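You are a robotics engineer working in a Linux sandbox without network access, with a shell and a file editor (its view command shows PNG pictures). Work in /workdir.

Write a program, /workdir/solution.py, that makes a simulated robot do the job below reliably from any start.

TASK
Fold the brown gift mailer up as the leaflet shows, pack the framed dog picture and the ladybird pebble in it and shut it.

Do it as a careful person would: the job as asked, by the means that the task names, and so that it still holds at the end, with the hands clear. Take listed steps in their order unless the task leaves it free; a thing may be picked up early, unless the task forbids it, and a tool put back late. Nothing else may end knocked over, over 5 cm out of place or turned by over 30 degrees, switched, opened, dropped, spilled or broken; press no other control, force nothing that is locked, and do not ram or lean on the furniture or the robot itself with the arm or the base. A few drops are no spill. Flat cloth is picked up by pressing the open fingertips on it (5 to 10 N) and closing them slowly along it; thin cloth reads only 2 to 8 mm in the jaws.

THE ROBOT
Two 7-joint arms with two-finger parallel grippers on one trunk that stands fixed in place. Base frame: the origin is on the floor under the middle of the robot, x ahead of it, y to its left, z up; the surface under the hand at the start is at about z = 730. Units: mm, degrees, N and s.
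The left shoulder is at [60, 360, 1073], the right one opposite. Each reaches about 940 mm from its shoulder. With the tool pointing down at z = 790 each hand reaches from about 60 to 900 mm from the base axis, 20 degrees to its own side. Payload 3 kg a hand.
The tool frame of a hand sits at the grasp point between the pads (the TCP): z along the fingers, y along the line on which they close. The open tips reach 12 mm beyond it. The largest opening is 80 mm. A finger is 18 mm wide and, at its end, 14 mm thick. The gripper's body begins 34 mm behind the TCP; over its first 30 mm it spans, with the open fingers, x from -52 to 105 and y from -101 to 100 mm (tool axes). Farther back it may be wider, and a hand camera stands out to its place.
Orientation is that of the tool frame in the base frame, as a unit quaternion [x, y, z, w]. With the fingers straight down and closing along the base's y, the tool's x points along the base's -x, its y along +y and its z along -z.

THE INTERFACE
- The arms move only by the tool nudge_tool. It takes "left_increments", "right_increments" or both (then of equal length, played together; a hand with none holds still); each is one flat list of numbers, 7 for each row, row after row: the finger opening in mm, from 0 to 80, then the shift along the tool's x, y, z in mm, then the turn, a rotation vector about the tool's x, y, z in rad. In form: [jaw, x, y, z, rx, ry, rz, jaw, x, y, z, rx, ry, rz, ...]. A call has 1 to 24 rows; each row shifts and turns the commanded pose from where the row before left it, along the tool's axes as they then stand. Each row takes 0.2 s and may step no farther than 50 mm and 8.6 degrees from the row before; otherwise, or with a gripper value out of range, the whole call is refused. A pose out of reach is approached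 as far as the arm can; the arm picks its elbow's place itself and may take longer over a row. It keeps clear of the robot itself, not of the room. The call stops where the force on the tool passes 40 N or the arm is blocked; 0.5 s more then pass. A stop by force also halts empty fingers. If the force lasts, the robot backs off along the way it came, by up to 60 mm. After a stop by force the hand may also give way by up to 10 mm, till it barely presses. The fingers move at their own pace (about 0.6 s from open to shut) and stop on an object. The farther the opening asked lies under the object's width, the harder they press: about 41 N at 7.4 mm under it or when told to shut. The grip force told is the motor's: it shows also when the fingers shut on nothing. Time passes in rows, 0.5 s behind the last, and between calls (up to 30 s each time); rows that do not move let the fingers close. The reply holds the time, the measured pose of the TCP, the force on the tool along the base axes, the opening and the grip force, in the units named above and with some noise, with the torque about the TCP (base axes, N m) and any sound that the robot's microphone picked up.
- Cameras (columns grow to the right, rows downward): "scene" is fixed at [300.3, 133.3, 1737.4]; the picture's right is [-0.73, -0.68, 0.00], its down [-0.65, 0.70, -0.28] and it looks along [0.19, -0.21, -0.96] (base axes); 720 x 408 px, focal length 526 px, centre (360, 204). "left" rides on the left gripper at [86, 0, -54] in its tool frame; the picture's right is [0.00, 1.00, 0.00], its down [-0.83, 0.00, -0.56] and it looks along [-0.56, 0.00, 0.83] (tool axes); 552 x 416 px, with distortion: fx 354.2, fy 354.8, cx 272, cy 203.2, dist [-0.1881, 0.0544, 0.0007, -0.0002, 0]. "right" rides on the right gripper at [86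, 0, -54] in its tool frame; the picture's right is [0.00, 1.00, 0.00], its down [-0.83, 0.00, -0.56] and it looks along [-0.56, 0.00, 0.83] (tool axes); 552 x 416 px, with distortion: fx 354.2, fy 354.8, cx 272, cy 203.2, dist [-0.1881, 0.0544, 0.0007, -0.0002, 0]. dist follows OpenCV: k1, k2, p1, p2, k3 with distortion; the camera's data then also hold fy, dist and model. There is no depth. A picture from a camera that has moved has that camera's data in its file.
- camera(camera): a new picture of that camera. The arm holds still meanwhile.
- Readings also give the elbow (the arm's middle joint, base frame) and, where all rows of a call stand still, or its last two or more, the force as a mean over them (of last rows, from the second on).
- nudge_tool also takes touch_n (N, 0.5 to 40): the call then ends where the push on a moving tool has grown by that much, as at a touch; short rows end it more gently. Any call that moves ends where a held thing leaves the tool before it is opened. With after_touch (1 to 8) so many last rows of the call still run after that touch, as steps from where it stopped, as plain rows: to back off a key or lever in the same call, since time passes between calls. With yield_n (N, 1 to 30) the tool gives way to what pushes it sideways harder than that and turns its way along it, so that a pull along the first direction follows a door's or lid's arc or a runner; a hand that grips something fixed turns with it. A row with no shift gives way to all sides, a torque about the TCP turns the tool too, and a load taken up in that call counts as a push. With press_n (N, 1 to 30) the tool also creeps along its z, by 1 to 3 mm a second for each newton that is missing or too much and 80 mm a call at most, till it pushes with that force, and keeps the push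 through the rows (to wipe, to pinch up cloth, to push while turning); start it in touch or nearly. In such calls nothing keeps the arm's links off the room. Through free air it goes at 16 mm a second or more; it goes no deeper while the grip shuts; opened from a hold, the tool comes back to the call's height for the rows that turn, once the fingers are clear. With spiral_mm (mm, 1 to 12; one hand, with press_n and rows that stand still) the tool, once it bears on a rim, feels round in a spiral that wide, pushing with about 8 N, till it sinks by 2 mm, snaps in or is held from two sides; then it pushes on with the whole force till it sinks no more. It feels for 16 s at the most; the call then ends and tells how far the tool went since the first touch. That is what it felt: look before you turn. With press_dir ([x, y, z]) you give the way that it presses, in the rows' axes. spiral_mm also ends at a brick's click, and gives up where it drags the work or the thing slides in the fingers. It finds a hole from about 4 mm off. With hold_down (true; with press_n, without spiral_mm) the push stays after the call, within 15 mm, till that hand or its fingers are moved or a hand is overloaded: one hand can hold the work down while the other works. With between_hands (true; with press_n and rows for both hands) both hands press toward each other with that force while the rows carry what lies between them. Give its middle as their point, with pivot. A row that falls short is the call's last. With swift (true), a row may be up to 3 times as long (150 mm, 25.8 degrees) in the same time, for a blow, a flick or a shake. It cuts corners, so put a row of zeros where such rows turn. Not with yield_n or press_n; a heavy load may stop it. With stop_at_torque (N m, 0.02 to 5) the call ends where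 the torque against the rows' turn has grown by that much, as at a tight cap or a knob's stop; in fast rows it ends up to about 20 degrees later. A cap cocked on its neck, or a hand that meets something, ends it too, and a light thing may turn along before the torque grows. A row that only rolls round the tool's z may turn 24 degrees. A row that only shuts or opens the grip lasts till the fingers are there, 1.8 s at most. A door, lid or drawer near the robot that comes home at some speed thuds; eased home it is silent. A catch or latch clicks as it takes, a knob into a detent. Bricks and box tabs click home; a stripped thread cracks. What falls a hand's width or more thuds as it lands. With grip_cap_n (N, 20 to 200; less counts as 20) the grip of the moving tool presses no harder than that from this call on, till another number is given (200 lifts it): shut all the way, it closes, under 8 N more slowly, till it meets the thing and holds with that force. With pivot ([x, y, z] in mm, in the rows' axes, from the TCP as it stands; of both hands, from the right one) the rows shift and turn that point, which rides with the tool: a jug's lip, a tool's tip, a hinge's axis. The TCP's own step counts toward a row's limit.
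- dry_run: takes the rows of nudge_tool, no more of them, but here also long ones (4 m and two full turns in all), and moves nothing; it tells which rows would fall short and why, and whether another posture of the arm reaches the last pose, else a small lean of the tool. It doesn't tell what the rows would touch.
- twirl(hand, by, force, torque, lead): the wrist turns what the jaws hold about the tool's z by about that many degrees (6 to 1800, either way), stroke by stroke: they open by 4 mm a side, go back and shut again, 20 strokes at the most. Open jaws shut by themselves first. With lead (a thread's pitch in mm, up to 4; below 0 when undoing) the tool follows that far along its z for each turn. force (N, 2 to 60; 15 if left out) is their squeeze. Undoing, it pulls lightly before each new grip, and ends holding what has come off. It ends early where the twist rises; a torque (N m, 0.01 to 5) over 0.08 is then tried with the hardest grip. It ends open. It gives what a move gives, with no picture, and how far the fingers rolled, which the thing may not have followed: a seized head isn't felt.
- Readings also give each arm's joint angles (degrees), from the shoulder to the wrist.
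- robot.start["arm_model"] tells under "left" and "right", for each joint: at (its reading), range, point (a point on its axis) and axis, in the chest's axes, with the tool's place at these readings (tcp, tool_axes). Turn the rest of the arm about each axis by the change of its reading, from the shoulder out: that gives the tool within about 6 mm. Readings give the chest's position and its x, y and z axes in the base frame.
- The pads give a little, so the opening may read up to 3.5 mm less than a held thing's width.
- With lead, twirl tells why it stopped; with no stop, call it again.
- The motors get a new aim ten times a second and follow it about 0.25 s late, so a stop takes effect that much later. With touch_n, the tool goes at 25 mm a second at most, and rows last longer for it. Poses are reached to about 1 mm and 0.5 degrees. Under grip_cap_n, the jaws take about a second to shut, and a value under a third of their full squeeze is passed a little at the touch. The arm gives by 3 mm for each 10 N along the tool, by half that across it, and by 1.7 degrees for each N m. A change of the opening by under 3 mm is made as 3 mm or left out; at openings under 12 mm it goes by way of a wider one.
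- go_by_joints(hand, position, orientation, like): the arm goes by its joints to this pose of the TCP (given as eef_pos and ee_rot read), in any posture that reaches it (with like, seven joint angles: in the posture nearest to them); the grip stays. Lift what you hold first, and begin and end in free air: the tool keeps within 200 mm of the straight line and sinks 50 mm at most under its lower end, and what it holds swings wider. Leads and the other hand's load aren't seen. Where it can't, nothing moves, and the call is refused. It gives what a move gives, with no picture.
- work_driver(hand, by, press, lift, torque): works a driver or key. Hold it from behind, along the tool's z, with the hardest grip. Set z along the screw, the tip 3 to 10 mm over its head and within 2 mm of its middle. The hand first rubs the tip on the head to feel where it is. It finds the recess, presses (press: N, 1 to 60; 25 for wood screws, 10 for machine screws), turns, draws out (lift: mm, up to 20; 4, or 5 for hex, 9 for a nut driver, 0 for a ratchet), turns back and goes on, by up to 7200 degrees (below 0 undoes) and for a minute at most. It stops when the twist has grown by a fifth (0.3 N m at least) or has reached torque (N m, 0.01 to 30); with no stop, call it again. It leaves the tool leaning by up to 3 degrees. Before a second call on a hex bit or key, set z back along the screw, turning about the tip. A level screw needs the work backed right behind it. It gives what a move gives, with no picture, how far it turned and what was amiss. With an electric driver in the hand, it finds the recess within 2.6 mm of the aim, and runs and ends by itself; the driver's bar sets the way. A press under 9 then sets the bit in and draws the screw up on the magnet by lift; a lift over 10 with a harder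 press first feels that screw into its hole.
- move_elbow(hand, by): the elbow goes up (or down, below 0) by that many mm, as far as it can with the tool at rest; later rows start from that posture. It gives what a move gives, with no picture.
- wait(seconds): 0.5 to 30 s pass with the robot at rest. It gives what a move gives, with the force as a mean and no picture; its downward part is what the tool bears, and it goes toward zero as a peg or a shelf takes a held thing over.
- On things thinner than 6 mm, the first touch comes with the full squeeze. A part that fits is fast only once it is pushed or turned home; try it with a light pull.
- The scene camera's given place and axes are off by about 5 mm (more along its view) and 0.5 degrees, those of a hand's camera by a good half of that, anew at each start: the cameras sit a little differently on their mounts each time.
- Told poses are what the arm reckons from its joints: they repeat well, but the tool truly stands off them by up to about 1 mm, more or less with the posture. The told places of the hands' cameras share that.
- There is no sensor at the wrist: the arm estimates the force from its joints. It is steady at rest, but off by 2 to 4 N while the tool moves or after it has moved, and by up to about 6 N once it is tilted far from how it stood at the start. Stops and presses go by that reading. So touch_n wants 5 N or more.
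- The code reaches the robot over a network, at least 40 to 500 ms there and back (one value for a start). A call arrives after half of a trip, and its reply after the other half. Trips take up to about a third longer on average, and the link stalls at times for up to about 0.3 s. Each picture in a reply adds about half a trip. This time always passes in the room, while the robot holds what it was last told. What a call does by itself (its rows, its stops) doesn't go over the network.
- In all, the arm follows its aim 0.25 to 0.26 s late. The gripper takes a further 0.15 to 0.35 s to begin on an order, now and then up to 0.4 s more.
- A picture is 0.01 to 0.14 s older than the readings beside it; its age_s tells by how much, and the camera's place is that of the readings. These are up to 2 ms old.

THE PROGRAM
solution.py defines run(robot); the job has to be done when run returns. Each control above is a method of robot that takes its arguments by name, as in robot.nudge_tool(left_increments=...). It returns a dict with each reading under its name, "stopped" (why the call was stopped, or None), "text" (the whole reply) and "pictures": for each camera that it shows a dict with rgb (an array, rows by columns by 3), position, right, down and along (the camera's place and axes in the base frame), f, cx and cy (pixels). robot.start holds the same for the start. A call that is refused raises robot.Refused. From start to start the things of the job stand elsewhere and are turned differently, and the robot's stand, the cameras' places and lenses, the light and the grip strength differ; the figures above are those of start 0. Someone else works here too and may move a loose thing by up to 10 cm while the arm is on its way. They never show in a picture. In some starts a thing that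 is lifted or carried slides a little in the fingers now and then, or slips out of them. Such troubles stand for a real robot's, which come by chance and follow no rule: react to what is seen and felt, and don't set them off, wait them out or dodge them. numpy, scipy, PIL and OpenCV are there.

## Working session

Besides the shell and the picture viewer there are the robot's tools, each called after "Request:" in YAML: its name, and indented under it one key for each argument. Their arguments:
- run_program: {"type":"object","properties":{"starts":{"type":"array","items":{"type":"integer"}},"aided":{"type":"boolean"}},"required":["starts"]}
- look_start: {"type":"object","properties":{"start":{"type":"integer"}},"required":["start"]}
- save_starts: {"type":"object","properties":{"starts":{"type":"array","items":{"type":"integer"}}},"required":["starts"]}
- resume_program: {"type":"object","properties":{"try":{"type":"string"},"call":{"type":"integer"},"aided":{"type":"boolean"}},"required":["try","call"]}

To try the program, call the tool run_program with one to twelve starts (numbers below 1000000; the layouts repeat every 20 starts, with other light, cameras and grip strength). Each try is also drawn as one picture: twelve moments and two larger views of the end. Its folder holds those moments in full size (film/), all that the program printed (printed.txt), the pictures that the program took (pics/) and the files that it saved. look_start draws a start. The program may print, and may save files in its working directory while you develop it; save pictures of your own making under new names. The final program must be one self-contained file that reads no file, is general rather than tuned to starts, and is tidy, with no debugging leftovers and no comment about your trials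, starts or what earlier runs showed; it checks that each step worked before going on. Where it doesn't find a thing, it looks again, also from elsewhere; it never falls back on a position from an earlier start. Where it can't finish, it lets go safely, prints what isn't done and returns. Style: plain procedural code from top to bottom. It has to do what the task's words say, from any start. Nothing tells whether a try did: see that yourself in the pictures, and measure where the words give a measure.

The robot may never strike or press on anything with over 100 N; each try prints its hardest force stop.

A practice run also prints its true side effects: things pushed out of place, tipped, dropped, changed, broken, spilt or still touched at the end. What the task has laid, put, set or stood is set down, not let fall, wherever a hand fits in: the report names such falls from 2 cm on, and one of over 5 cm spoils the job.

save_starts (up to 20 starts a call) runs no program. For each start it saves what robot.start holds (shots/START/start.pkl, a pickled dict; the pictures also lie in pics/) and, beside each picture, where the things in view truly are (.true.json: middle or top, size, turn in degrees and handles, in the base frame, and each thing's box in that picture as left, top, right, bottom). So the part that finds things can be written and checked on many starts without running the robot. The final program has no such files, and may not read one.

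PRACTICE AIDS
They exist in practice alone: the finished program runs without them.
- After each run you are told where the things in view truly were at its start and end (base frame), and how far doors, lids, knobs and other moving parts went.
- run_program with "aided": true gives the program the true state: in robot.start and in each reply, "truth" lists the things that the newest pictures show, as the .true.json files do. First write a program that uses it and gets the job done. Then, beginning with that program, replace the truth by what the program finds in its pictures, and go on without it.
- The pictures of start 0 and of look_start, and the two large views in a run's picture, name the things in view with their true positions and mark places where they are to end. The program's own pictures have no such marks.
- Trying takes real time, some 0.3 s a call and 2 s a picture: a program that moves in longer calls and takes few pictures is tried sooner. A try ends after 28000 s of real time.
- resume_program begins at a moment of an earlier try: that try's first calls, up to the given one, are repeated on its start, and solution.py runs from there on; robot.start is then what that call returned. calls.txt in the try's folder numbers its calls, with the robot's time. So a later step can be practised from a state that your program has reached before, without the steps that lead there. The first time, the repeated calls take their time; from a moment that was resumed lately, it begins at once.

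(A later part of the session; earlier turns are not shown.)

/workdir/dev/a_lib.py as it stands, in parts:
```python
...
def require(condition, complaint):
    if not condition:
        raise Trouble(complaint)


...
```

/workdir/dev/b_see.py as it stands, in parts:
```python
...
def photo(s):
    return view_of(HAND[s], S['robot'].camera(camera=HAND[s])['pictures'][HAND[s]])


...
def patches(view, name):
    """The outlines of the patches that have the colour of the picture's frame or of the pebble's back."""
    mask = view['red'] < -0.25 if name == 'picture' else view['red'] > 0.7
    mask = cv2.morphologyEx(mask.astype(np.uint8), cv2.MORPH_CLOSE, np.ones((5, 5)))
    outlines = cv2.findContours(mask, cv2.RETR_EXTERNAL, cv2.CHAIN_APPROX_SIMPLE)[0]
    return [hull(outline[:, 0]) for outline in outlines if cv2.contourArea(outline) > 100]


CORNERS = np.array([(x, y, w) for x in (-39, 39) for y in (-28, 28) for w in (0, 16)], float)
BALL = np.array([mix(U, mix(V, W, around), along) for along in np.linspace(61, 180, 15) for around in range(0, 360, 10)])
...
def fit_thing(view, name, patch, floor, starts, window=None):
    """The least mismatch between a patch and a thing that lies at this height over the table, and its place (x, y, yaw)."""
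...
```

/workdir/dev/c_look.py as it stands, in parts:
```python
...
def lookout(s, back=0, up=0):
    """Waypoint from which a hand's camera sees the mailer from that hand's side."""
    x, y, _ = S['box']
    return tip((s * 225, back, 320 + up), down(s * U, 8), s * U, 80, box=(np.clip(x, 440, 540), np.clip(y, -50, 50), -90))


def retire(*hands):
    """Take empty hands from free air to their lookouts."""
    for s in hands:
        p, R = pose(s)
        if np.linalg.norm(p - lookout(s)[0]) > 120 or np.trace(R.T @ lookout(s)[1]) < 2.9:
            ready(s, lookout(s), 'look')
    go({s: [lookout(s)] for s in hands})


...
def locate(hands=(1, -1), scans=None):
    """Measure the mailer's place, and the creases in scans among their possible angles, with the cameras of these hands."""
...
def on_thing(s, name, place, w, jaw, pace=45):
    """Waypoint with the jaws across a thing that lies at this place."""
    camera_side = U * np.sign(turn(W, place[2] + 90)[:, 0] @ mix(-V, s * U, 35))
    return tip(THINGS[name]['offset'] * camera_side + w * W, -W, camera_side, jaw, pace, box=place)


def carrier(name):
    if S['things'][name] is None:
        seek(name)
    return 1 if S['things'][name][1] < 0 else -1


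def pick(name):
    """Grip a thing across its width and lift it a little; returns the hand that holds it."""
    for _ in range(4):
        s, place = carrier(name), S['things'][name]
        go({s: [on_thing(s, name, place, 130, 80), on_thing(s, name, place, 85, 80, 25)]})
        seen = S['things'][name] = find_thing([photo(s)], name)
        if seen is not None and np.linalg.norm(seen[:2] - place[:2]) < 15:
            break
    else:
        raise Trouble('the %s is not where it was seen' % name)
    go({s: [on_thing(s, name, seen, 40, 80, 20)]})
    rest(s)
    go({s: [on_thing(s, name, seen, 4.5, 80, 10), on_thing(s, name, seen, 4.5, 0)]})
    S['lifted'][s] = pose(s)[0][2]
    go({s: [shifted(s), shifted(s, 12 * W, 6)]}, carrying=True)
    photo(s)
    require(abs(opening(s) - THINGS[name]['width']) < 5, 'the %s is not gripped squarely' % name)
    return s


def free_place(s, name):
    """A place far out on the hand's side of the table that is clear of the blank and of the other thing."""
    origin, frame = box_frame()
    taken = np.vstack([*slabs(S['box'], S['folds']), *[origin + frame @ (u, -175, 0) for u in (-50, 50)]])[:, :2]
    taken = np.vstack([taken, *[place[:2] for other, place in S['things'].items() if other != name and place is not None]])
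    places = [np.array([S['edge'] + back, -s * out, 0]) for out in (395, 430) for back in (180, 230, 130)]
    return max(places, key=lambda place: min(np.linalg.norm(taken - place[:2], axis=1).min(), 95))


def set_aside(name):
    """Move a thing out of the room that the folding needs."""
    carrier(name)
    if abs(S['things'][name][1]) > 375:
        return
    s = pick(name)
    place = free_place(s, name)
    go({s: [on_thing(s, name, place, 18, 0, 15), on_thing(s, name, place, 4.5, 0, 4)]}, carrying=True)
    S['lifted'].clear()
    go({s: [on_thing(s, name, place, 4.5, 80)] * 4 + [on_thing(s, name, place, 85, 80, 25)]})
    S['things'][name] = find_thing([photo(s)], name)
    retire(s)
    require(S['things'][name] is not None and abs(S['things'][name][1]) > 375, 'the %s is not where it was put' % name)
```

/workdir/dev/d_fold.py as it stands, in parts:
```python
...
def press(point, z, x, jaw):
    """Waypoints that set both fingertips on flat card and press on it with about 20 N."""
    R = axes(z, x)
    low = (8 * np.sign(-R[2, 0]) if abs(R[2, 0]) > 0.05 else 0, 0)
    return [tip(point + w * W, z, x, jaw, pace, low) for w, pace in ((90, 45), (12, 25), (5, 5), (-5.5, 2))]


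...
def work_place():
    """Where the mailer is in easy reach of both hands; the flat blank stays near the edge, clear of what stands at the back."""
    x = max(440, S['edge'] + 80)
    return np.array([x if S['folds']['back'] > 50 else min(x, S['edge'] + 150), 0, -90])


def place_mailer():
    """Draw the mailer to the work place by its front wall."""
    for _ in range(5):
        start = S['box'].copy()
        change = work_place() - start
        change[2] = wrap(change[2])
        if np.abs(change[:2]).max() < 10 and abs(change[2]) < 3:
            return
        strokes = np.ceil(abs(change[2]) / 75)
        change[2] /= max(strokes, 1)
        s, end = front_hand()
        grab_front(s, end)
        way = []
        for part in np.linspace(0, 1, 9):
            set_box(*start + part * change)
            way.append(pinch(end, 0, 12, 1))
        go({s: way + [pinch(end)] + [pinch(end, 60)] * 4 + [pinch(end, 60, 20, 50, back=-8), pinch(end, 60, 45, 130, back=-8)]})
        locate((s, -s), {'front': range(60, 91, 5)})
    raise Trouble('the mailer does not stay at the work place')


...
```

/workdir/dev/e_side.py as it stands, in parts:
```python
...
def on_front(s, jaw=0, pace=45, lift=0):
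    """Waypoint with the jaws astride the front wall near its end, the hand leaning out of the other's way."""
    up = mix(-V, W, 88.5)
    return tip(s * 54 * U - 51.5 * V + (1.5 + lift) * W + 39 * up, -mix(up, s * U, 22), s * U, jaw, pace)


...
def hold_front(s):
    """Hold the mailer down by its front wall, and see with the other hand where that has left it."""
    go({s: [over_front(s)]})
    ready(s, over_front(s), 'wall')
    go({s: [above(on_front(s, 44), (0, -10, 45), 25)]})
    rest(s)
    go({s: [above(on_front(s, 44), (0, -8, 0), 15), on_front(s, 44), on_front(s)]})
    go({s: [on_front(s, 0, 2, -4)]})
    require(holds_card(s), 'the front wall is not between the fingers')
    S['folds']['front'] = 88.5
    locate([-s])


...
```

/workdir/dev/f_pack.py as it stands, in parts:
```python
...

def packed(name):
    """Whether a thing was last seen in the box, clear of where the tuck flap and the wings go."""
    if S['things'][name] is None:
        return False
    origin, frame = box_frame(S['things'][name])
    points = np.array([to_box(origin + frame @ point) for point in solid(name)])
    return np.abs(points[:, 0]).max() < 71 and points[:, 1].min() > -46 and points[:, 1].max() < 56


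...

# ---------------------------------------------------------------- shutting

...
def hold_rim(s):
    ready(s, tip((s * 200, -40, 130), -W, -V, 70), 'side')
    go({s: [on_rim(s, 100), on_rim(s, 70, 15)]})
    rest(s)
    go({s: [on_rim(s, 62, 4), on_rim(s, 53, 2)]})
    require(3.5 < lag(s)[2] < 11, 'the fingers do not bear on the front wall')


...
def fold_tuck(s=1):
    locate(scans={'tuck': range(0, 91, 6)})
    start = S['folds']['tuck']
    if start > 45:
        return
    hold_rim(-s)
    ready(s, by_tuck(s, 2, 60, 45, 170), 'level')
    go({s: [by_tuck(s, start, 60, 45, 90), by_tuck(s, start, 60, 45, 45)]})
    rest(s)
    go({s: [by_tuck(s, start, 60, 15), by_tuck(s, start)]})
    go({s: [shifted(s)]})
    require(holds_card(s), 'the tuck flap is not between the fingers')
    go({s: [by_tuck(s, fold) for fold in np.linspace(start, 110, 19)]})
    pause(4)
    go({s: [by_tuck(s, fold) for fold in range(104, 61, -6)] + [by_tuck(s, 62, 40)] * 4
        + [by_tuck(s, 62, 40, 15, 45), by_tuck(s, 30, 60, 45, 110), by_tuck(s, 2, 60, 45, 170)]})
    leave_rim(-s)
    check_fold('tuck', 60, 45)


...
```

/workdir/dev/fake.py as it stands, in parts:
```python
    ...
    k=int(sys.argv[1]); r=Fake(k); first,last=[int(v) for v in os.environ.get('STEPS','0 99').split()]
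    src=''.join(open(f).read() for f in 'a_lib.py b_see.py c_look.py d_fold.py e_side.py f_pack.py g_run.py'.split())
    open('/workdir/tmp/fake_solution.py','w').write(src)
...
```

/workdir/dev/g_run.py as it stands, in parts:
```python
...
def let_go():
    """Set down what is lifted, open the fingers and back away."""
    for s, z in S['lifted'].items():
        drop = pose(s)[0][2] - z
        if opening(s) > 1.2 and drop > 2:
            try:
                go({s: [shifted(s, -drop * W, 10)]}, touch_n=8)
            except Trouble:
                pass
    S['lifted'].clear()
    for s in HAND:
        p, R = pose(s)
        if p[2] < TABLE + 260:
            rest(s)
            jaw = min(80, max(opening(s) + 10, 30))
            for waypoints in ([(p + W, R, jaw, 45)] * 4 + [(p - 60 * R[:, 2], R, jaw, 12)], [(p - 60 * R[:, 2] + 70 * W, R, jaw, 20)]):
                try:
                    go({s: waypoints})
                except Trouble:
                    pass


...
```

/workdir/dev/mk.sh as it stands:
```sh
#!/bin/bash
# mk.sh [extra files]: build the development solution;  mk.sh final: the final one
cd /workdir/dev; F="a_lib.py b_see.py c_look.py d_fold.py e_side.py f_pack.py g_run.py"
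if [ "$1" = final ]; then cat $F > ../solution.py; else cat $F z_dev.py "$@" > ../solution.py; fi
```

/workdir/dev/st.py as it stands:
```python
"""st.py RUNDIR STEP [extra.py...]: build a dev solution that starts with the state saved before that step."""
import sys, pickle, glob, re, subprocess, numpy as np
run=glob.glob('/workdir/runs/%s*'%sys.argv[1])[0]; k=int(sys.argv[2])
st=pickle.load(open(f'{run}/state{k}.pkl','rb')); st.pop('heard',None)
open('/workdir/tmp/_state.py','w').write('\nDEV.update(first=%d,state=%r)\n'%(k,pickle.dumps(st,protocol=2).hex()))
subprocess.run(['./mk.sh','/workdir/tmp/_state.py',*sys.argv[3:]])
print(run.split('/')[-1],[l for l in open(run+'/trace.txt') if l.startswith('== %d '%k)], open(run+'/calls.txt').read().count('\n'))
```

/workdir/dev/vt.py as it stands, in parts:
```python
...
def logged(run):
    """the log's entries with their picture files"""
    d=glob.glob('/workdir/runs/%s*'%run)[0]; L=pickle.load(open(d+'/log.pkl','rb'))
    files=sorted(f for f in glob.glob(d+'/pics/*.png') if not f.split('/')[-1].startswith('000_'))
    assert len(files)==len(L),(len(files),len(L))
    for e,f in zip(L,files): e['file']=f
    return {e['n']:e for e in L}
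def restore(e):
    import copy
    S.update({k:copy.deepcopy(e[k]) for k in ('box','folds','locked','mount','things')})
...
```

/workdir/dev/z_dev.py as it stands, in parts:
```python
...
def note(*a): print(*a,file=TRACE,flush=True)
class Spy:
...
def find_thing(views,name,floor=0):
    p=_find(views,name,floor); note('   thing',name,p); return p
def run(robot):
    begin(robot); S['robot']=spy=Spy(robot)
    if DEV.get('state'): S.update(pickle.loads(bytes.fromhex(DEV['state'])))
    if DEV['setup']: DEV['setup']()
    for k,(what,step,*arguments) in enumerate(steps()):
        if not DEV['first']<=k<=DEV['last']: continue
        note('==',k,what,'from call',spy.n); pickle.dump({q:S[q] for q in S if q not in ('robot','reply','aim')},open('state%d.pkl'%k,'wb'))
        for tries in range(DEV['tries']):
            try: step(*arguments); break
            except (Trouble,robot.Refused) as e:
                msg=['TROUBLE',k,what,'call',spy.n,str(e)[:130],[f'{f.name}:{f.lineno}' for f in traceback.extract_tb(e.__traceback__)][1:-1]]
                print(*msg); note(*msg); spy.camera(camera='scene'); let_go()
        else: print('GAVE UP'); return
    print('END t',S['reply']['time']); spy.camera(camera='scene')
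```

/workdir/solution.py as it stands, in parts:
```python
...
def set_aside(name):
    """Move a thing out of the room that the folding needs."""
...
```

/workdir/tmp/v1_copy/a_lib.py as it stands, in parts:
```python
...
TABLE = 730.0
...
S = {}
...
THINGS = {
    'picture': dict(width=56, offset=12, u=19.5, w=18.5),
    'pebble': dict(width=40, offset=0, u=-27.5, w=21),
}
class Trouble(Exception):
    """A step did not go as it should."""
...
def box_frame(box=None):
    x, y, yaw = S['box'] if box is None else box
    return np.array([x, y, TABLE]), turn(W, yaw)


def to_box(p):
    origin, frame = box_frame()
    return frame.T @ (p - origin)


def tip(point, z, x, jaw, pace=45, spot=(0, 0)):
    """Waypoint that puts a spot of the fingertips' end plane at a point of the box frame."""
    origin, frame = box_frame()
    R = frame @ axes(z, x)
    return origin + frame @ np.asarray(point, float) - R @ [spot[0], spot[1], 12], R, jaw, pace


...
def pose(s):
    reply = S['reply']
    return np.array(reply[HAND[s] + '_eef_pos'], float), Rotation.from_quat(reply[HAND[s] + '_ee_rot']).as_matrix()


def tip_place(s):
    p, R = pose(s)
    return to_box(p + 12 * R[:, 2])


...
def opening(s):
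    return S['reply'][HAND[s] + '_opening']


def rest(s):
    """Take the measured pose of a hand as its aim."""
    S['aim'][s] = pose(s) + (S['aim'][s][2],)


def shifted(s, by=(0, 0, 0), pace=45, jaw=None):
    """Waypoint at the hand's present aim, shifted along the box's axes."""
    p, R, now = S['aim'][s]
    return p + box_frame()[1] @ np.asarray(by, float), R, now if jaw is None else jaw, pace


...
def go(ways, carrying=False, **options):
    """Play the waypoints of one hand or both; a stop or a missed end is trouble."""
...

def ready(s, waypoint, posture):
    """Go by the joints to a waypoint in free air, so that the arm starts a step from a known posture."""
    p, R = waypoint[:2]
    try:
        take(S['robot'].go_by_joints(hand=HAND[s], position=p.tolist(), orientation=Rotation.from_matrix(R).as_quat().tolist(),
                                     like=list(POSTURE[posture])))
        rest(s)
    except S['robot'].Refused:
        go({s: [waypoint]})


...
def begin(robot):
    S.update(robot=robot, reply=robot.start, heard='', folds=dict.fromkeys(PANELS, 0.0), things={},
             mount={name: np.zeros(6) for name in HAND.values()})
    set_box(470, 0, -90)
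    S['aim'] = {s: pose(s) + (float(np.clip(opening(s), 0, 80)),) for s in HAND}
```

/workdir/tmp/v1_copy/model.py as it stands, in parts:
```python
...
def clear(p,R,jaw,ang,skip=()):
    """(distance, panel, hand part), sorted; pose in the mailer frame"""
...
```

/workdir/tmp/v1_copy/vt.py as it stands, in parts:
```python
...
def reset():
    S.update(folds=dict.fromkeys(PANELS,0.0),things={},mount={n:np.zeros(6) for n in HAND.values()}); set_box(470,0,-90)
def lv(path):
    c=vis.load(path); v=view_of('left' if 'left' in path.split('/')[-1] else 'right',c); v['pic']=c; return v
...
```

```bash
cd /workdir/dev; mkdir -p old/v3; cp *.py old/v3/; python3 - <<'EOF'
import re
def sub(f,a,b):
    s=open(f).read(); assert a in s,(f,a); open(f,'w').write(s.replace(a,b))
sub('d_fold.py',"""    return [tip(point + w * W, z, x, jaw, pace, low) for w, pace in ((90, 45), (12, 25), (5, 5), (-5.5, 2))]
""","""    give = 3.4 * (W + z[2] * z)
    return [tip(point + by, z, x, jaw, pace, low) for by, pace in ((90 * W, 45), (12 * W, 25), (5 * W, 5), (2.3 * W - give, 2))]
""")
sub('d_fold.py','''press on it with about 20 N."""''','''press it straight down with about 22 N, by the arm's give."""''')
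sub('e_side.py',"go({s: [on_front(s, 0, 2, -4)]})","go({s: [on_front(s, 0, 2, -4.5)]}, grip_cap_n=20)")
sub('c_look.py',"    go({s: [lookout(s)] for s in hands})\n","    go({s: [lookout(s)] for s in hands}, grip_cap_n=200)\n")
sub('a_lib.py','''def ready(s, waypoint, posture):''','''def feel(s, way):
    """Move a hand until it, or what it holds, touches something."""
    try:
        go({s: way}, carrying=True, touch_n=9)
    except Trouble as trouble:
        if 'as much as was asked' not in str(trouble):
            raise


def ready(s, waypoint, posture):''')
s=open('c_look.py').read()
i=s.index('def pick(name)'); j=s.index('def free_place')
s=s[:i]+'''def holds(s, name):
    return abs(opening(s) - THINGS[name]['width']) < 5


def pick(name):
    """Grip a thing across its width and lift it a little; returns the hand that holds it and the place where it lay."""
    for _ in range(4):
        s, place = carrier(name), S['things'][name]
        go({s: [on_thing(s, name, place, 130, 80), on_thing(s, name, place, 85, 80, 25)]})
        seen = S['things'][name] = find_thing([photo(s)], name)
        if seen is not None and np.linalg.norm(seen[:2] - place[:2]) < 15:
            break
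    else:
        raise Trouble('the %s is not where it was seen' % name)
    S['things'][name] = None
    go({s: [on_thing(s, name, seen, 40, 80, 20)]})
    rest(s)
    go({s: [on_thing(s, name, seen, 4.5, 80, 10), on_thing(s, name, seen, 4.5, 0)]})
    S['lifted'][s] = pose(s)[0][2]
    go({s: [shifted(s), shifted(s, 14 * W, 7)]}, carrying=True)
    require(holds(s, name), 'the %s is not gripped squarely' % name)
    return s, seen


def put_down(s, name, place):
    """Set a held thing on the table, and see where it lies."""
    go({s: [on_thing(s, name, place, 18, 0, 15)]}, carrying=True)
    feel(s, [on_thing(s, name, place, 4.5, 0, 3)])
    S['lifted'].clear()
    go({s: [shifted(s, jaw=80)] * 4 + [on_thing(s, name, place, 85, 80, 25)]})
    S['things'][name] = find_thing([photo(s)], name)
    retire(s)


def slide_in_hand(s, name):
    """How far toward the lid a thing has slid in a hand whose camera faces the lid."""
    view = photo(s)
    origin, frame = box_frame()
    due = tip_place(s) + THINGS[name]['offset'] * V - 4.5 * W
    starts = [np.r_[(origin + frame @ due)[:2], S['box'][2] + yaw] for yaw in (-90, 90)]
    window = np.float32([(40, 35), (620, 35), (620, 445), (40, 445)])
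    fits = [fit_thing(view, name, patch, due[2], starts, window) for patch in patches(view, name)]
    mismatch, place = min(fits, key=lambda fit: fit[0], default=(1, None))
    require(mismatch < 0.3 and holds(s, name), 'the %s does not sit well in the fingers' % name)
    return (to_box(np.r_[place[:2], TABLE]) - due)[1]


'''+s[j:]
i=s.index('    s = pick(name)\n    place = free_place'); j=s.index("    require(S['things'][name] is not None and abs")
s=s[:i]+"    s, _ = pick(name)\n    put_down(s, name, free_place(s, name))\n"+s[j:]
open('c_look.py','w').write(s)

s=open('f_pack.py').read()
i=s.index('def packed(name)'); j=s.index('# ---------------------------------------------------------------- shutting')
s=s[:i]+'''def upright(u, v, w, jaw, pace=45):
    """Waypoint with the fingers straight down and the camera facing the lid."""
    return tip((u, v, w), -W, -V, jaw, pace)


def look_into_box(s, name):
    go({s: [upright(0, 5, 200, 80)]})
    view = photo(s)
    for other in THINGS:
        seen = find_thing([view], other, 3)
        if other == name or seen is not None:
            S['things'][other] = seen
    go({s: [upright(s * 230, -20, 230, 80)]})


def lies_within(name, side, front, back):
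    if S['things'][name] is None:
        return False
    origin, frame = box_frame(S['things'][name])
    points = np.array([to_box(origin + frame @ point) for point in (CORNERS if name == 'picture' else BALL * (26, 20, 0))])
    return np.abs(points[:, 0]).max() < side and points[:, 1].min() > -front and points[:, 1].max() < back


def packed(name):
    """Whether a thing was last seen in the box, clear of where the tuck flap and the wings go."""
    return lies_within(name, 71, 46, 56)


def lower_into_box(s, name):
    """Carry a held thing in from the front, clear of the lid, and lower it till the palm is at the walls' height."""
    u, w = THINGS[name]['u'], THINGS[name]['w']
    out = max(0, 240 - s * tip_place(s)[0])
    go({s: [shifted(s, (s * out, 0, 12), 20), upright(s * 240, -35, 45, 0, 25), upright(s * 165, -35, 85, 0, 25)]}, carrying=True)
    locate([-s])
    go({s: [upright(u, -35, 85, 0, 25)]}, carrying=True)
    slide = slide_in_hand(s, name)
    require(-10 < slide < 20, 'the %s has slid too far in the fingers' % name)
    go({s: [upright(u, -13 - slide, 85, 0, 12), upright(u, -13 - slide, 76, 0, 9)]}, carrying=True)
    feel(s, [upright(u, -12 - slide, 40, 0, 5), upright(u, -10 - slide, w, 0, 3)])
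    require(tip_place(s)[2] < w + 5, 'the %s does not go down into the box' % name)


def pack(name):
    width, u = THINGS[name]['width'], THINGS[name]['u']
    locate()
    if S['things'][name] is None:
        go({1: [upright(200, -20, 230, 80)]})
        look_into_box(1, name)
    if packed(name):
        return
    s, place = pick(name)
    try:
        lower_into_box(s, name)
    except Trouble:
        if holds(s, name):
            height = 85 if abs(tip_place(s)[0]) < 200 else 45
            go({s: [shifted(s, (0, 0, height - tip_place(s)[2]), 10), upright(s * 240, -35, height, 0, 25)]}, carrying=True)
            put_down(s, name, place)
        raise
    S['lifted'].clear()
    go({s: [shifted(s, -2.5 * np.sign(u) * U, jaw=width + 6)] * 5 + [upright(u, -14, 85, width + 6, 15), upright(0, -25, 180, 80)]})
    look_into_box(s, name)
    require(packed(name), 'the %s does not lie well in the box' % name)


'''+s[j:]
open('f_pack.py','w').write(s)
sub('g_run.py',"go({s: [shifted(s, -drop * W, 10)]}, touch_n=8)","feel(s, [shifted(s, -drop * W, 5)])")
sub('z_dev.py',"def run(robot):\n    begin(robot); S['robot']=spy=Spy(robot)\n    if DEV.get","_slide=slide_in_hand\ndef slide_in_hand(s,name):\n    p=_slide(s,name); note('   slide',name,'%.1f'%p); return p\ndef run(robot):\n    begin(robot); S['robot']=spy=Spy(robot)\n    if DEV.get")
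EOF
cat > /workdir/tmp/sl.py <<'EOF'
import sys; sys.path.insert(0,'/workdir/dev')
from vt import *
import vt
src=open('/workdir/dev/c_look.py').read(); exec(src,vt.__dict__)
_ft=vt.fit_thing; last=[]
def ft(*a,**k):
    r=_ft(*a,**k); last.append(r[0]); return r
vt.fit_thing=ft
reset()
for run in sys.argv[1:]:
    for n,e in logged(run).items():
        if 'pack:1024' not in e['where']: continue
        restore(e); S['reply']=e; s=1 if e['cam']=='right' else -1; name='picture' if e[e['cam']+'_opening']>50 else 'pebble'
        vt.photo=lambda s:lv(e['file']); last.clear()
        t=[t for t in e['truth'] if ('dog' if name=='picture' else name) in t['name']][0]
        print(run,name,'%.1f'%vt.slide_in_hand(s,name),'true %.1f'%(to_box(np.array(t['centre'],float))-tip_place(s)-THINGS[name]['offset']*V)[1],'%.2f'%min(last))
EOF
python3 /workdir/tmp/sl.py 054_start{2,4,8,11,12,13} | paste - -; sed -n 70,109p fake.py
```

```text
054_start2 picture -0.1 true -0.3 0.08	054_start2 pebble -0.3 true -0.6 0.15
054_start4 picture -0.1 true -0.5 0.12	054_start4 pebble -7.2 true 0.6 0.11
054_start8 picture 0.0 true -1.2 0.04	054_start8 pebble -1.6 true 1.9 0.18
054_start11 picture -1.4 true -1.4 0.12	054_start11 pebble -7.0 true -0.4 0.14
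054_start12 picture -0.7 true 0.6 0.03	054_start12 pebble -0.8 true 3.3 0.11
054_start13 picture 62.7 true -2.5 0.09	054_start13 pebble -10.2 true 6.0 0.18
            if s.G.get('ANG') is not None:
                o,M=s.G['box_frame'](); pan=min(pan,model.clear(M.T@(pp-o),M.T@RR,s.jaw[h],s.G['ANG'])[0])
        s.cmd[h]=(p,R)
        import traceback
        s.cur[h]=[(p,R,s.jaw[h],s.q[OTHER[h]].copy(),s.jaw[OTHER[h]])]
        s.segs.append((h,[f.name for f in traceback.extract_stack() if f.filename.endswith('solution.py')][-2],list(like),s.cur[h]))
        if wall_gap(s.q['left'])<15: print('call',s.n,'wall',wall_gap(s.q['left']),file=sys.stderr)
        s.worst['jgap']=min(s.worst.get('jgap',(999,)),(round(gap[1]),)); s.worst['jlow']=min(s.worst.get('jlow',(999,)),(round(low),))
        if s.quiet: pass
        elif os.environ.get('V') or gap[0]<50 or gap[1]<25 or low<40 or pan[0]<25: print('call',s.n,'joints',h,q.round().astype(int),'swing',round(np.abs(q-q0).max()),'dev',round(dev),'gap',np.round(gap),'low',round(low),pan,file=sys.stderr)
        return s.reply()
    def camera(s,camera): return s.reply()
    def wait(s,seconds): return s.reply()
EDGE={**dict.fromkeys((2,5,8,9,18,19),240),**dict.fromkeys((0,1,3,7,11,12,13,15,17),290),**dict.fromkeys((4,10,16),340),6:395,14:395}
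if __name__=='__main__':
    k=int(sys.argv[1]); r=Fake(k); first,last=[int(v) for v in os.environ.get('STEPS','0 99').split()]
    src=''.join(open(f).read() for f in 'a_lib.py b_see.py c_look.py d_fold.py e_side.py f_pack.py g_run.py'.split())
    open('/workdir/tmp/fake_solution.py','w').write(src)
    G={}; exec(compile(src,'solution.py','exec'),G); r.G=G; S=G['S']; T={t['name']:t for t in r.truth}
    m=T['brown gift mailer']; M=[float(x) for x in sys.argv[2:5]] or [*m['centre'][:2],m['yaw']]
    def thing(views,name,floor=0):
        if S.get('put') is not None: return S.pop('put')
        if name in S['things']: return S['things'][name]
        t=[x for n,x in T.items() if name in n][0]; return np.array([*t['centre'][:2],t['yaw']])
    fp=G['free_place']
    def free_place(s,name): S['put']=fp(s,name); return S['put']
    G.update(photo=lambda s:None,search_mailer=lambda v:G['set_box'](*M),fit_mailer=lambda *a,**k:1,scan_fold=lambda v,n,a:S['folds'][n],table_edge=lambda v:EDGE[k],find_thing=thing,require=lambda *a:None,free_place=free_place)
    G['begin'](r); done=G['steps']()
    if first:
        S['edge']=EDGE[k]; S['things']={n:np.array([EDGE[k]+180,y,0.]) for n,y in (('picture',-395),('pebble',395))}
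        S['folds'].update(front=75*(first>3),back=80*(first>4)); G['set_box'](*(G['work_place']() if first>4 else M))
        if first>8: S['locked'].add('front')
    if os.environ.get('X'):
        G['DEV']={}; exec(compile(open(os.environ['X']).read(),'solution.py','exec'),G); G['exp'](); done=[]
    for i,(what,step,*arg) in enumerate(done):
        if first<=i<=last:
            try: step(*arg)
            except G['Trouble'] as e: print('TROUBLE',what,e); break
    pickle.dump(r.segs,open('/workdir/tmp/segs_%s.pkl'%k,'wb'))
    print('start',k,'calls',r.n,'rows',r.rows)
```

```bash
cd /workdir/dev; python3 - <<'EOF'
def sub(f,a,b):
    s=open(f).read(); assert a in s,(f,a); open(f,'w').write(s.replace(a,b))
s=open('c_look.py').read()
i=s.index('def slide_in_hand'); j=s.index('def free_place')
s=s[:i]+'''def slide_in_hand(s, name):
    """How far toward the lid a thing has slid in a hand whose camera faces the lid; the round pebble shows that by its width."""
    require(holds(s, name), 'the %s does not sit well in the fingers' % name)
    if name == 'pebble':
        return 0
    view = photo(s)
    origin, frame = box_frame()
    due = tip_place(s) + THINGS[name]['offset'] * V - 4.5 * W
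    start = np.r_[(origin + frame @ due)[:2], S['box'][2] + 90]
    window = np.float32([(40, 35), (620, 35), (620, 445), (40, 445)])
    patch = max(patches(view, name), key=cv2.contourArea, default=window)
    mismatch, place = fit_thing(view, name, patch, due[2], [start], window)
    require(mismatch < 0.3, 'the %s hangs askew in the fingers' % name)
    return (to_box(np.r_[place[:2], TABLE]) - due)[1]


'''+s[j:]
open('c_look.py','w').write(s)
sub('fake.py',"free_place=free_place)","free_place=free_place,slide_in_hand=lambda *a:0)")
sub('fake.py',"if name in S['things']: return S['things'][name]","if floor: return None\n        if S['things'].get(name) is not None: return S['things'][name]")
EOF
python3 /workdir/tmp/sl.py 054_start13;  for k in 13 6 2; do STEPS="10 15" python3 fake.py $k; done; echo 'DEV.update(first=10)' > /workdir/tmp/n.py; python3 st.py 054_start11 10
```

```text
054_start13 picture 0.1 true -2.5 0.27
start 13 calls 85 rows 498
start 6 calls 85 rows 502
start 2 calls 85 rows 498
054_start11 ['== 10 pack the picture from call 229\n'] 308Traceback (most recent call last):
  File "/workdir/tmp/sl.py", line 16, in <module>
    print(run,name,'%.1f'%vt.slide_in_hand(s,name),'true %.1f'%(to_box(np.array(t['centre'],float))-tip_place(s)-THINGS[name]['offset']*V)[1],'%.2f'%min(last))
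                                                                                                                                                     ~~~^^^^^^
ValueError: min() iterable argument is empty
```

Request:
resume_program:
  try: "054_start11"
  call: 229
  aided: true

```text
start 11: the program ran to its end; ended at 883 s after 117 calls; force stops 0; side effects: none; picture: runs/057_start11/film.png
truly, at the start (base frame, mm): brown gift mailer middle [494.0, 174.0, 731.0], turned -142.0 degrees; framed dog picture middle [586.0, -260.0, 738.0], turned 95.0 degrees; brown gift mailer inside top [496.0, 171.0, 733.0], turned -142.0 degrees; ladybird pebble middle [549.0, 356.0, 740.0], turned -92.0 degrees; teal painting smock middle [749.0, -267.0, 754.0], its own corners (two of the hem, then the upper outer ends) [[762.0, -171.0, 735.0], [837.0, -353.0, 733.0], [773.0, -310.0, 738.0], [694.0, -273.0, 733.0]], the middle of its top edge [815.0, -243.0, 731.0], 20% lying open; brown gift mailer tuck flap middle [640.0, -11.0, 731.0], turned to -0.0 degrees (shut 90.0, open 0.0); mailer leaflet middle [840.0, 61.0, 863.0], turned -89.0 degrees; brown gift mailer right lid wing middle [520.0, -10.0, 731.0], turned to 0.0 degrees (shut 90.0, open 0.0); brown gift mailer left front ear middle [524.0, 300.0, 731.0], turned to -0.0 degrees (shut 90.0, open 0.0); brown gift mailer lid middle [593.0, 48.0, 731.0], turned to -0.0 degrees (shut 90.0, open 0.0); brown gift mailer left inner wall middle [633.0, 285.0, 731.0], turned to -0.0 degrees (shut 90.0, open 0.0); brown gift mailer left wall top middle [608.0, 265.0, 731.0], turned to -0.0 degrees (shut 90.0, open 0.0); brown gift mailer left outer wall middle [582.0, 244.0, 731.0], turned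 to -0.0 degrees (shut 90.0, open 0.0); yellow painted t-shirt middle [746.0, 459.0, 762.0], its own corners (two of the hem, then the upper outer ends) [[667.0, 455.0, 731.0], [739.0, 463.0, 731.0], [795.0, 361.0, 731.0], [691.0, 536.0, 731.0]], the middle of its top edge [830.0, 437.0, 735.0], 20% lying open; brown gift mailer left lid wing middle [667.0, 106.0, 731.0], turned to 0.0 degrees (shut 90.0, open 0.0); brown gift mailer front wall middle [443.0, 237.0, 731.0], turned to 0.0 degrees (shut 90.0, open 0.0)
truly, at the end (base frame, mm): brown gift mailer left wall top middle [438.0, 79.0, 791.0], turned to 89.6 degrees (shut 90.0, open 0.0); brown gift mailer right wall top middle [440.0, -82.0, 791.0], turned to 89.6 degrees (shut 90.0, open 0.0); brown gift mailer left lid wing middle [440.0, 68.0, 768.0], turned to 96.4 degrees (shut 90.0, open 0.0); brown gift mailer left outer wall middle [438.0, 82.0, 761.0], turned to 89.5 degrees (shut 90.0, open 0.0); brown gift mailer right outer wall middle [440.0, -85.0, 761.0], turned to 89.5 degrees (shut 90.0, open 0.0); brown gift mailer right lid wing middle [441.0, -71.0, 768.0], turned to 97.1 degrees (shut 90.0, open 0.0); brown gift mailer left inner wall middle [439.0, 75.0, 762.0], turned to 89.7 degrees (shut 90.0, open 0.0); brown gift mailer right inner wall middle [440.0, -78.0, 762.0], turned to 89.7 degrees (shut 90.0, open 0.0); brown gift mailer lid middle [440.0, -2.0, 790.0], turned to 90.4 degrees (shut 90.0, open 0.0); brown gift mailer tuck flap middle [390.0, -2.0, 763.0], turned to 89.2 degrees (shut 90.0, open 0.0); brown gift mailer back wall middle [490.0, -1.0, 761.0], turned to 90.7 degrees (shut 90.0, open 0.0); brown gift mailer front wall middle [387.0, -2.0, 761.0], turned to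 89.5 degrees (shut 90.0, open 0.0); teal painting smock middle [749.0, -267.0, 754.0], its own corners (two of the hem, then the upper outer ends) [[762.0, -171.0, 735.0], [837.0, -353.0, 733.0], [773.0, -310.0, 738.0], [694.0, -273.0, 733.0]], the middle of its top edge [815.0, -243.0, 731.0], 20% lying open
truly, parts that move: brown gift mailer tuck flap turns from 90 (shut) to 0 (open) degrees: -0 at the start, -4.3 to 107.1 on the way, 89.2 at the end; brown gift mailer right lid wing turns from 90 (shut) to 0 (open) degrees: 0 at the start, -6.7 to 166.8 on the way, 97.1 at the end; brown gift mailer left front ear turns from 90 (shut) to 0 (open) degrees: -0 at the start, -0 to 161.3 on the way, 89.4 at the end; brown gift mailer lid turns from 90 (shut) to 0 (open) degrees: -0 at the start, -0 to 90.4 on the way, 90.4 at the end; brown gift mailer left inner wall turns from 90 (shut) to 0 (open) degrees: -0 at the start, -0 to 98.7 on the way, 89.7 at the end; brown gift mailer left wall top turns from 90 (shut) to 0 (open) degrees: -0 at the start, -0.1 to 98.7 on the way, 89.6 at the end; brown gift mailer left outer wall turns from 90 (shut) to 0 (open) degrees: -0 at the start, -0.1 to 90.5 on the way, 89.5 at the end; brown gift mailer left lid wing turns from 90 (shut) to 0 (open) degrees: 0 at the start, -0.2 to 165.1 on the way, 96.4 at the end
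END t 880.0
```

View /workdir/runs/057_start11/film.png

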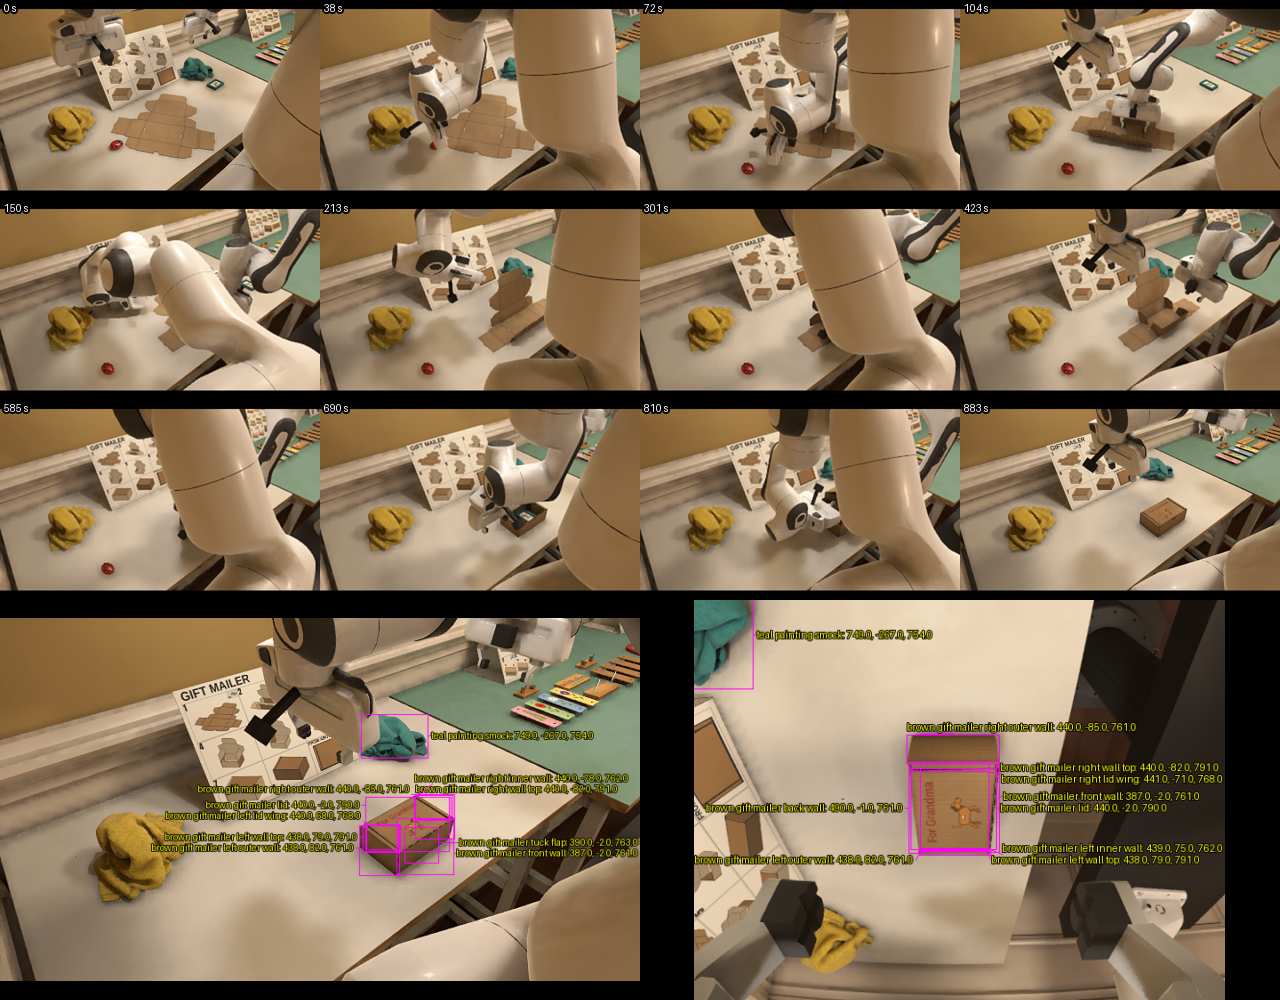

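```bash
cd /workdir/dev; grep -E "^==|fit |slide|thing|cam (left|right)|STOP" ../runs/057_start11/trace.txt | sed -E 's/ [LR](back|front)ear=[0-9]+//g; s/ [LR](inner|outer|top)=[0-9]+//g; s/ (back|front)=(88|89|90|91)//g; s/cam (left|right) [^ ]* //' | grep -v "^#[0-9]* T.*zzz" | awk '/^#/{if(p)next; p=1; print; next}{p=0; print}' | cut -c1-150
```

```text
== 10 pack the picture from call 0
#4 T[437.  -2. 731.] y-90.0 t0 lid=5 dog[473, -394, 738]/0/0 pebble[475, 430, 740]/7/0
   fit 0.91 [437.5  -1.6 -89.9] lid=4 
#7 T[437.  -2. 731.] y-90.0 t0 lid=5 dog[473, -394, 738]/0/0 pebble[475, 430, 740]/7/0
   thing picture [ 473.6 -392.5    0.5]
#13 T[437.  -2. 731.] y-90.0 t0 lid=5 dog[413, -167, 818]/0/0 pebble[475, 430, 740]/7/0
   fit 0.95 [438.   -1.7 -89.6] lid=5 
#15 T[437.  -2. 731.] y-90.0 t0 lid=5 dog[413, -21, 818]/0/0 pebble[475, 430, 740]/7/0
   slide picture -2.8
#20 T[437.  -3. 731.] y-90.0 t0 lid=5 dog[441, -21, 741]/0/0 pebble[475, 430, 740]/7/0
   thing picture [443.7 -19.6  -0.2]
   thing pebble None
== 11 pack the pebble from call 21
#24 T[437.  -3. 731.] y-90.0 t0 lid=5 dog[441, -21, 741]/0/0 pebble[475, 430, 740]/7/0
   fit 0.91 [437.3  -2.7 -89.7] lid=4 
#27 T[437.  -3. 731.] y-90.0 t0 lid=5 dog[441, -21, 741]/0/0 pebble[475, 430, 740]/7/0
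   thing pebble [475.4 428.3   7.3]
#33 T[437.  -3. 731.] y-90.0 t0 lid=5 dog[441, -21, 741]/0/0 pebble[400, 162, 821]/-1/0
   fit 0.95 [437.5  -2.5 -90. ] lid=5 
   slide pebble 0.0
#39 T[437.  -3. 731.] y-90.0 t0 lid=5 dog[441, -27, 741]/5/0 pebble[425, 20, 743]/-2/0
   thing picture [444.8 -28.1   4.7]
   thing pebble [424.9  18.7 364.4]
== 12 fold the tuck flap from call 40
#43 T[437.  -3. 731.] y-90.0 t0 lid=5 dog[441, -27, 741]/5/0 pebble[425, 20, 743]/-2/0
   fit 0.91 [437.3  -2.7 -89.6] lid=4 
#60 T[437.  -3. 731.] y-90.0 t0 lid=5 tuck=60 dog[442, -28, 741]/5/0 pebble[425, 19, 743]/-2/0
   fit 0.85 [437.6  -3.2 -89.6] lid=5 tuck=65 
== 13 fold the right wing from call 61
#63 T[437.  -3. 731.] y-90.0 t0 lid=5 tuck=60 dog[442, -28, 741]/5/0 pebble[425, 19, 743]/-2/0
   fit 0.84 [437.5  -3.2 -89.6] lid=5 tuck=66 
#78 T[437.  -4. 731.] y-89.0 t0 lid=5 Rwing=97 tuck=60 dog[442, -28, 741]/5/0 pebble[425, 19, 743]/-2/0
   fit 0.78 [437.4  -3.7 -89.7] lid=5 tuck=66 Rwing=95 
== 14 fold the left wing from call 79
#81 T[437.  -4. 731.] y-89.0 t0 lid=5 Rwing=97 tuck=60 dog[442, -28, 741]/5/0 pebble[425, 19, 743]/-2/0
   fit 0.78 [437.4  -3.7 -89.6] lid=5 tuck=66 Rwing=95 
#96 T[438.  -3. 731.] y-90.0 t0 Lwing=96 lid=5 Rwing=97 tuck=60 dog[442, -27, 741]/5/0 pebble[425, 20, 743]/-2/0
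   fit 0.81 [437.9  -3.2 -89.8] lid=5 tuck=66 Rwing=95 Lwing=95 
== 15 shut the lid from call 97
#99 T[438.  -3. 731.] y-90.0 t0 Lwing=96 lid=5 Rwing=97 tuck=60 dog[442, -27, 741]/5/0 pebble[425, 20, 743]/-2/0
   fit 0.77 [438.1  -2.9 -89.7] lid=5 tuck=67 Rwing=95 Lwing=95 
   fit 0.79 [438.   -2.9 -89.7] lid=5 tuck=66 Rwing=95 Lwing=95 
#115 T[439.  -2. 731.] y-90.0 t0 Lwing=96 Rwing=97 dog[443, -26, 741]/5/0 pebble[426, 22, 743]/-3/0
   fit 0.85 [438.5  -2.  -89.8] lid=90 tuck=90 Rwing=95 Lwing=95 
```

```bash
cd /workdir/dev; python3 - <<'EOF'
def sub(f,a,b):
    s=open(f).read(); assert a in s,(f,a); open(f,'w').write(s.replace(a,b))
sub('d_fold.py','''def place_mailer():
    """Draw the mailer to the work place by its front wall."""''','''def place_mailer(aside=0, slack=1):
    """Draw the mailer by its front wall to the work place, or this far to the left of it."""''')
sub('d_fold.py',"change = work_place() - start","change = work_place() + aside * V - start")
sub('d_fold.py',"if np.abs(change[:2]).max() < 10 and abs(change[2]) < 3:","if np.abs(change[:2]).max() < 10 * slack and abs(change[2]) < 3 * slack:")
sub('f_pack.py',"require(tip_place(s)[2] < w + 5,","require(tip_place(s)[2] < 32,")
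sub('f_pack.py','''def pack(name):
    width, u = THINGS[name]['width'], THINGS[name]['u']
    locate()
    if S['things'][name] is None:
        go({1: [upright(200, -20, 230, 80)]})
        look_into_box(1, name)
    if packed(name):
        return
    s, place = pick(name)
''','''def draw_inward(s, name):
    """Press the shut fingers on a thing in the box and draw it toward its place."""
    u, v, _ = to_box(np.r_[S['things'][name][:2], TABLE])
    spot = np.clip(u, -44, 44), np.clip(v, -32, -12)
    by = np.clip(THINGS[name]['u'] - u, -20, 20), min(THINGS[name]['offset'] - 10 - v, -4 - spot[1]), 0
    go({s: [upright(s * 200, -35, 130, 0), upright(spot[0], -35, 100, 0), upright(*spot, 40, 0, 12)]})
    feel(s, [upright(*spot, 15, 0, 2)])
    go({s: [shifted(s, by, 3), shifted(s, by + 10 * W, 5), upright(spot[0] + by[0], -20, 85, 0, 15), upright(0, -25, 180, 80)]})
    look_into_box(s, name)


def fetch(name):
    """Pick a thing up from the table; where it lies too near the box for the palm, the box is drawn away for that."""
    s = carrier(name)
    u, v, _ = to_box(np.r_[S['things'][name][:2], TABLE])
    if np.hypot(u, v) < 215:
        place_mailer(S['things'][name][1] + s * 235)
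        set_aside(name)
        locate()
    place_mailer(slack=3)
    return pick(name)


def pack(name):
    width, u = THINGS[name]['width'], THINGS[name]['u']
    locate()
    if S['things'][name] is None or lies_within(name, 100, 70, 70):
        go({1: [upright(200, -20, 230, 80)]})
        look_into_box(1, name)
    if lies_within(name, 85, 58, 62):
        if not packed(name):
            draw_inward(1, name)
        return require(packed(name), 'the %s lies too near a wall' % name)
    s, place = fetch(name)
''')
sub('f_pack.py',"""    if start > 45:
        return
    hold_rim(-s)""","""    if start > 45:
        return
    place_mailer(slack=3)
    hold_rim(-s)""")
EOF
for k in 13; do STEPS="0 15" python3 fake.py $k; done; ./mk.sh; python3 -m pyflakes ../solution.py 2>&1 | head
```

```text
start 13 calls 257 rows 1693
python3.13: No module named pyflakes
```

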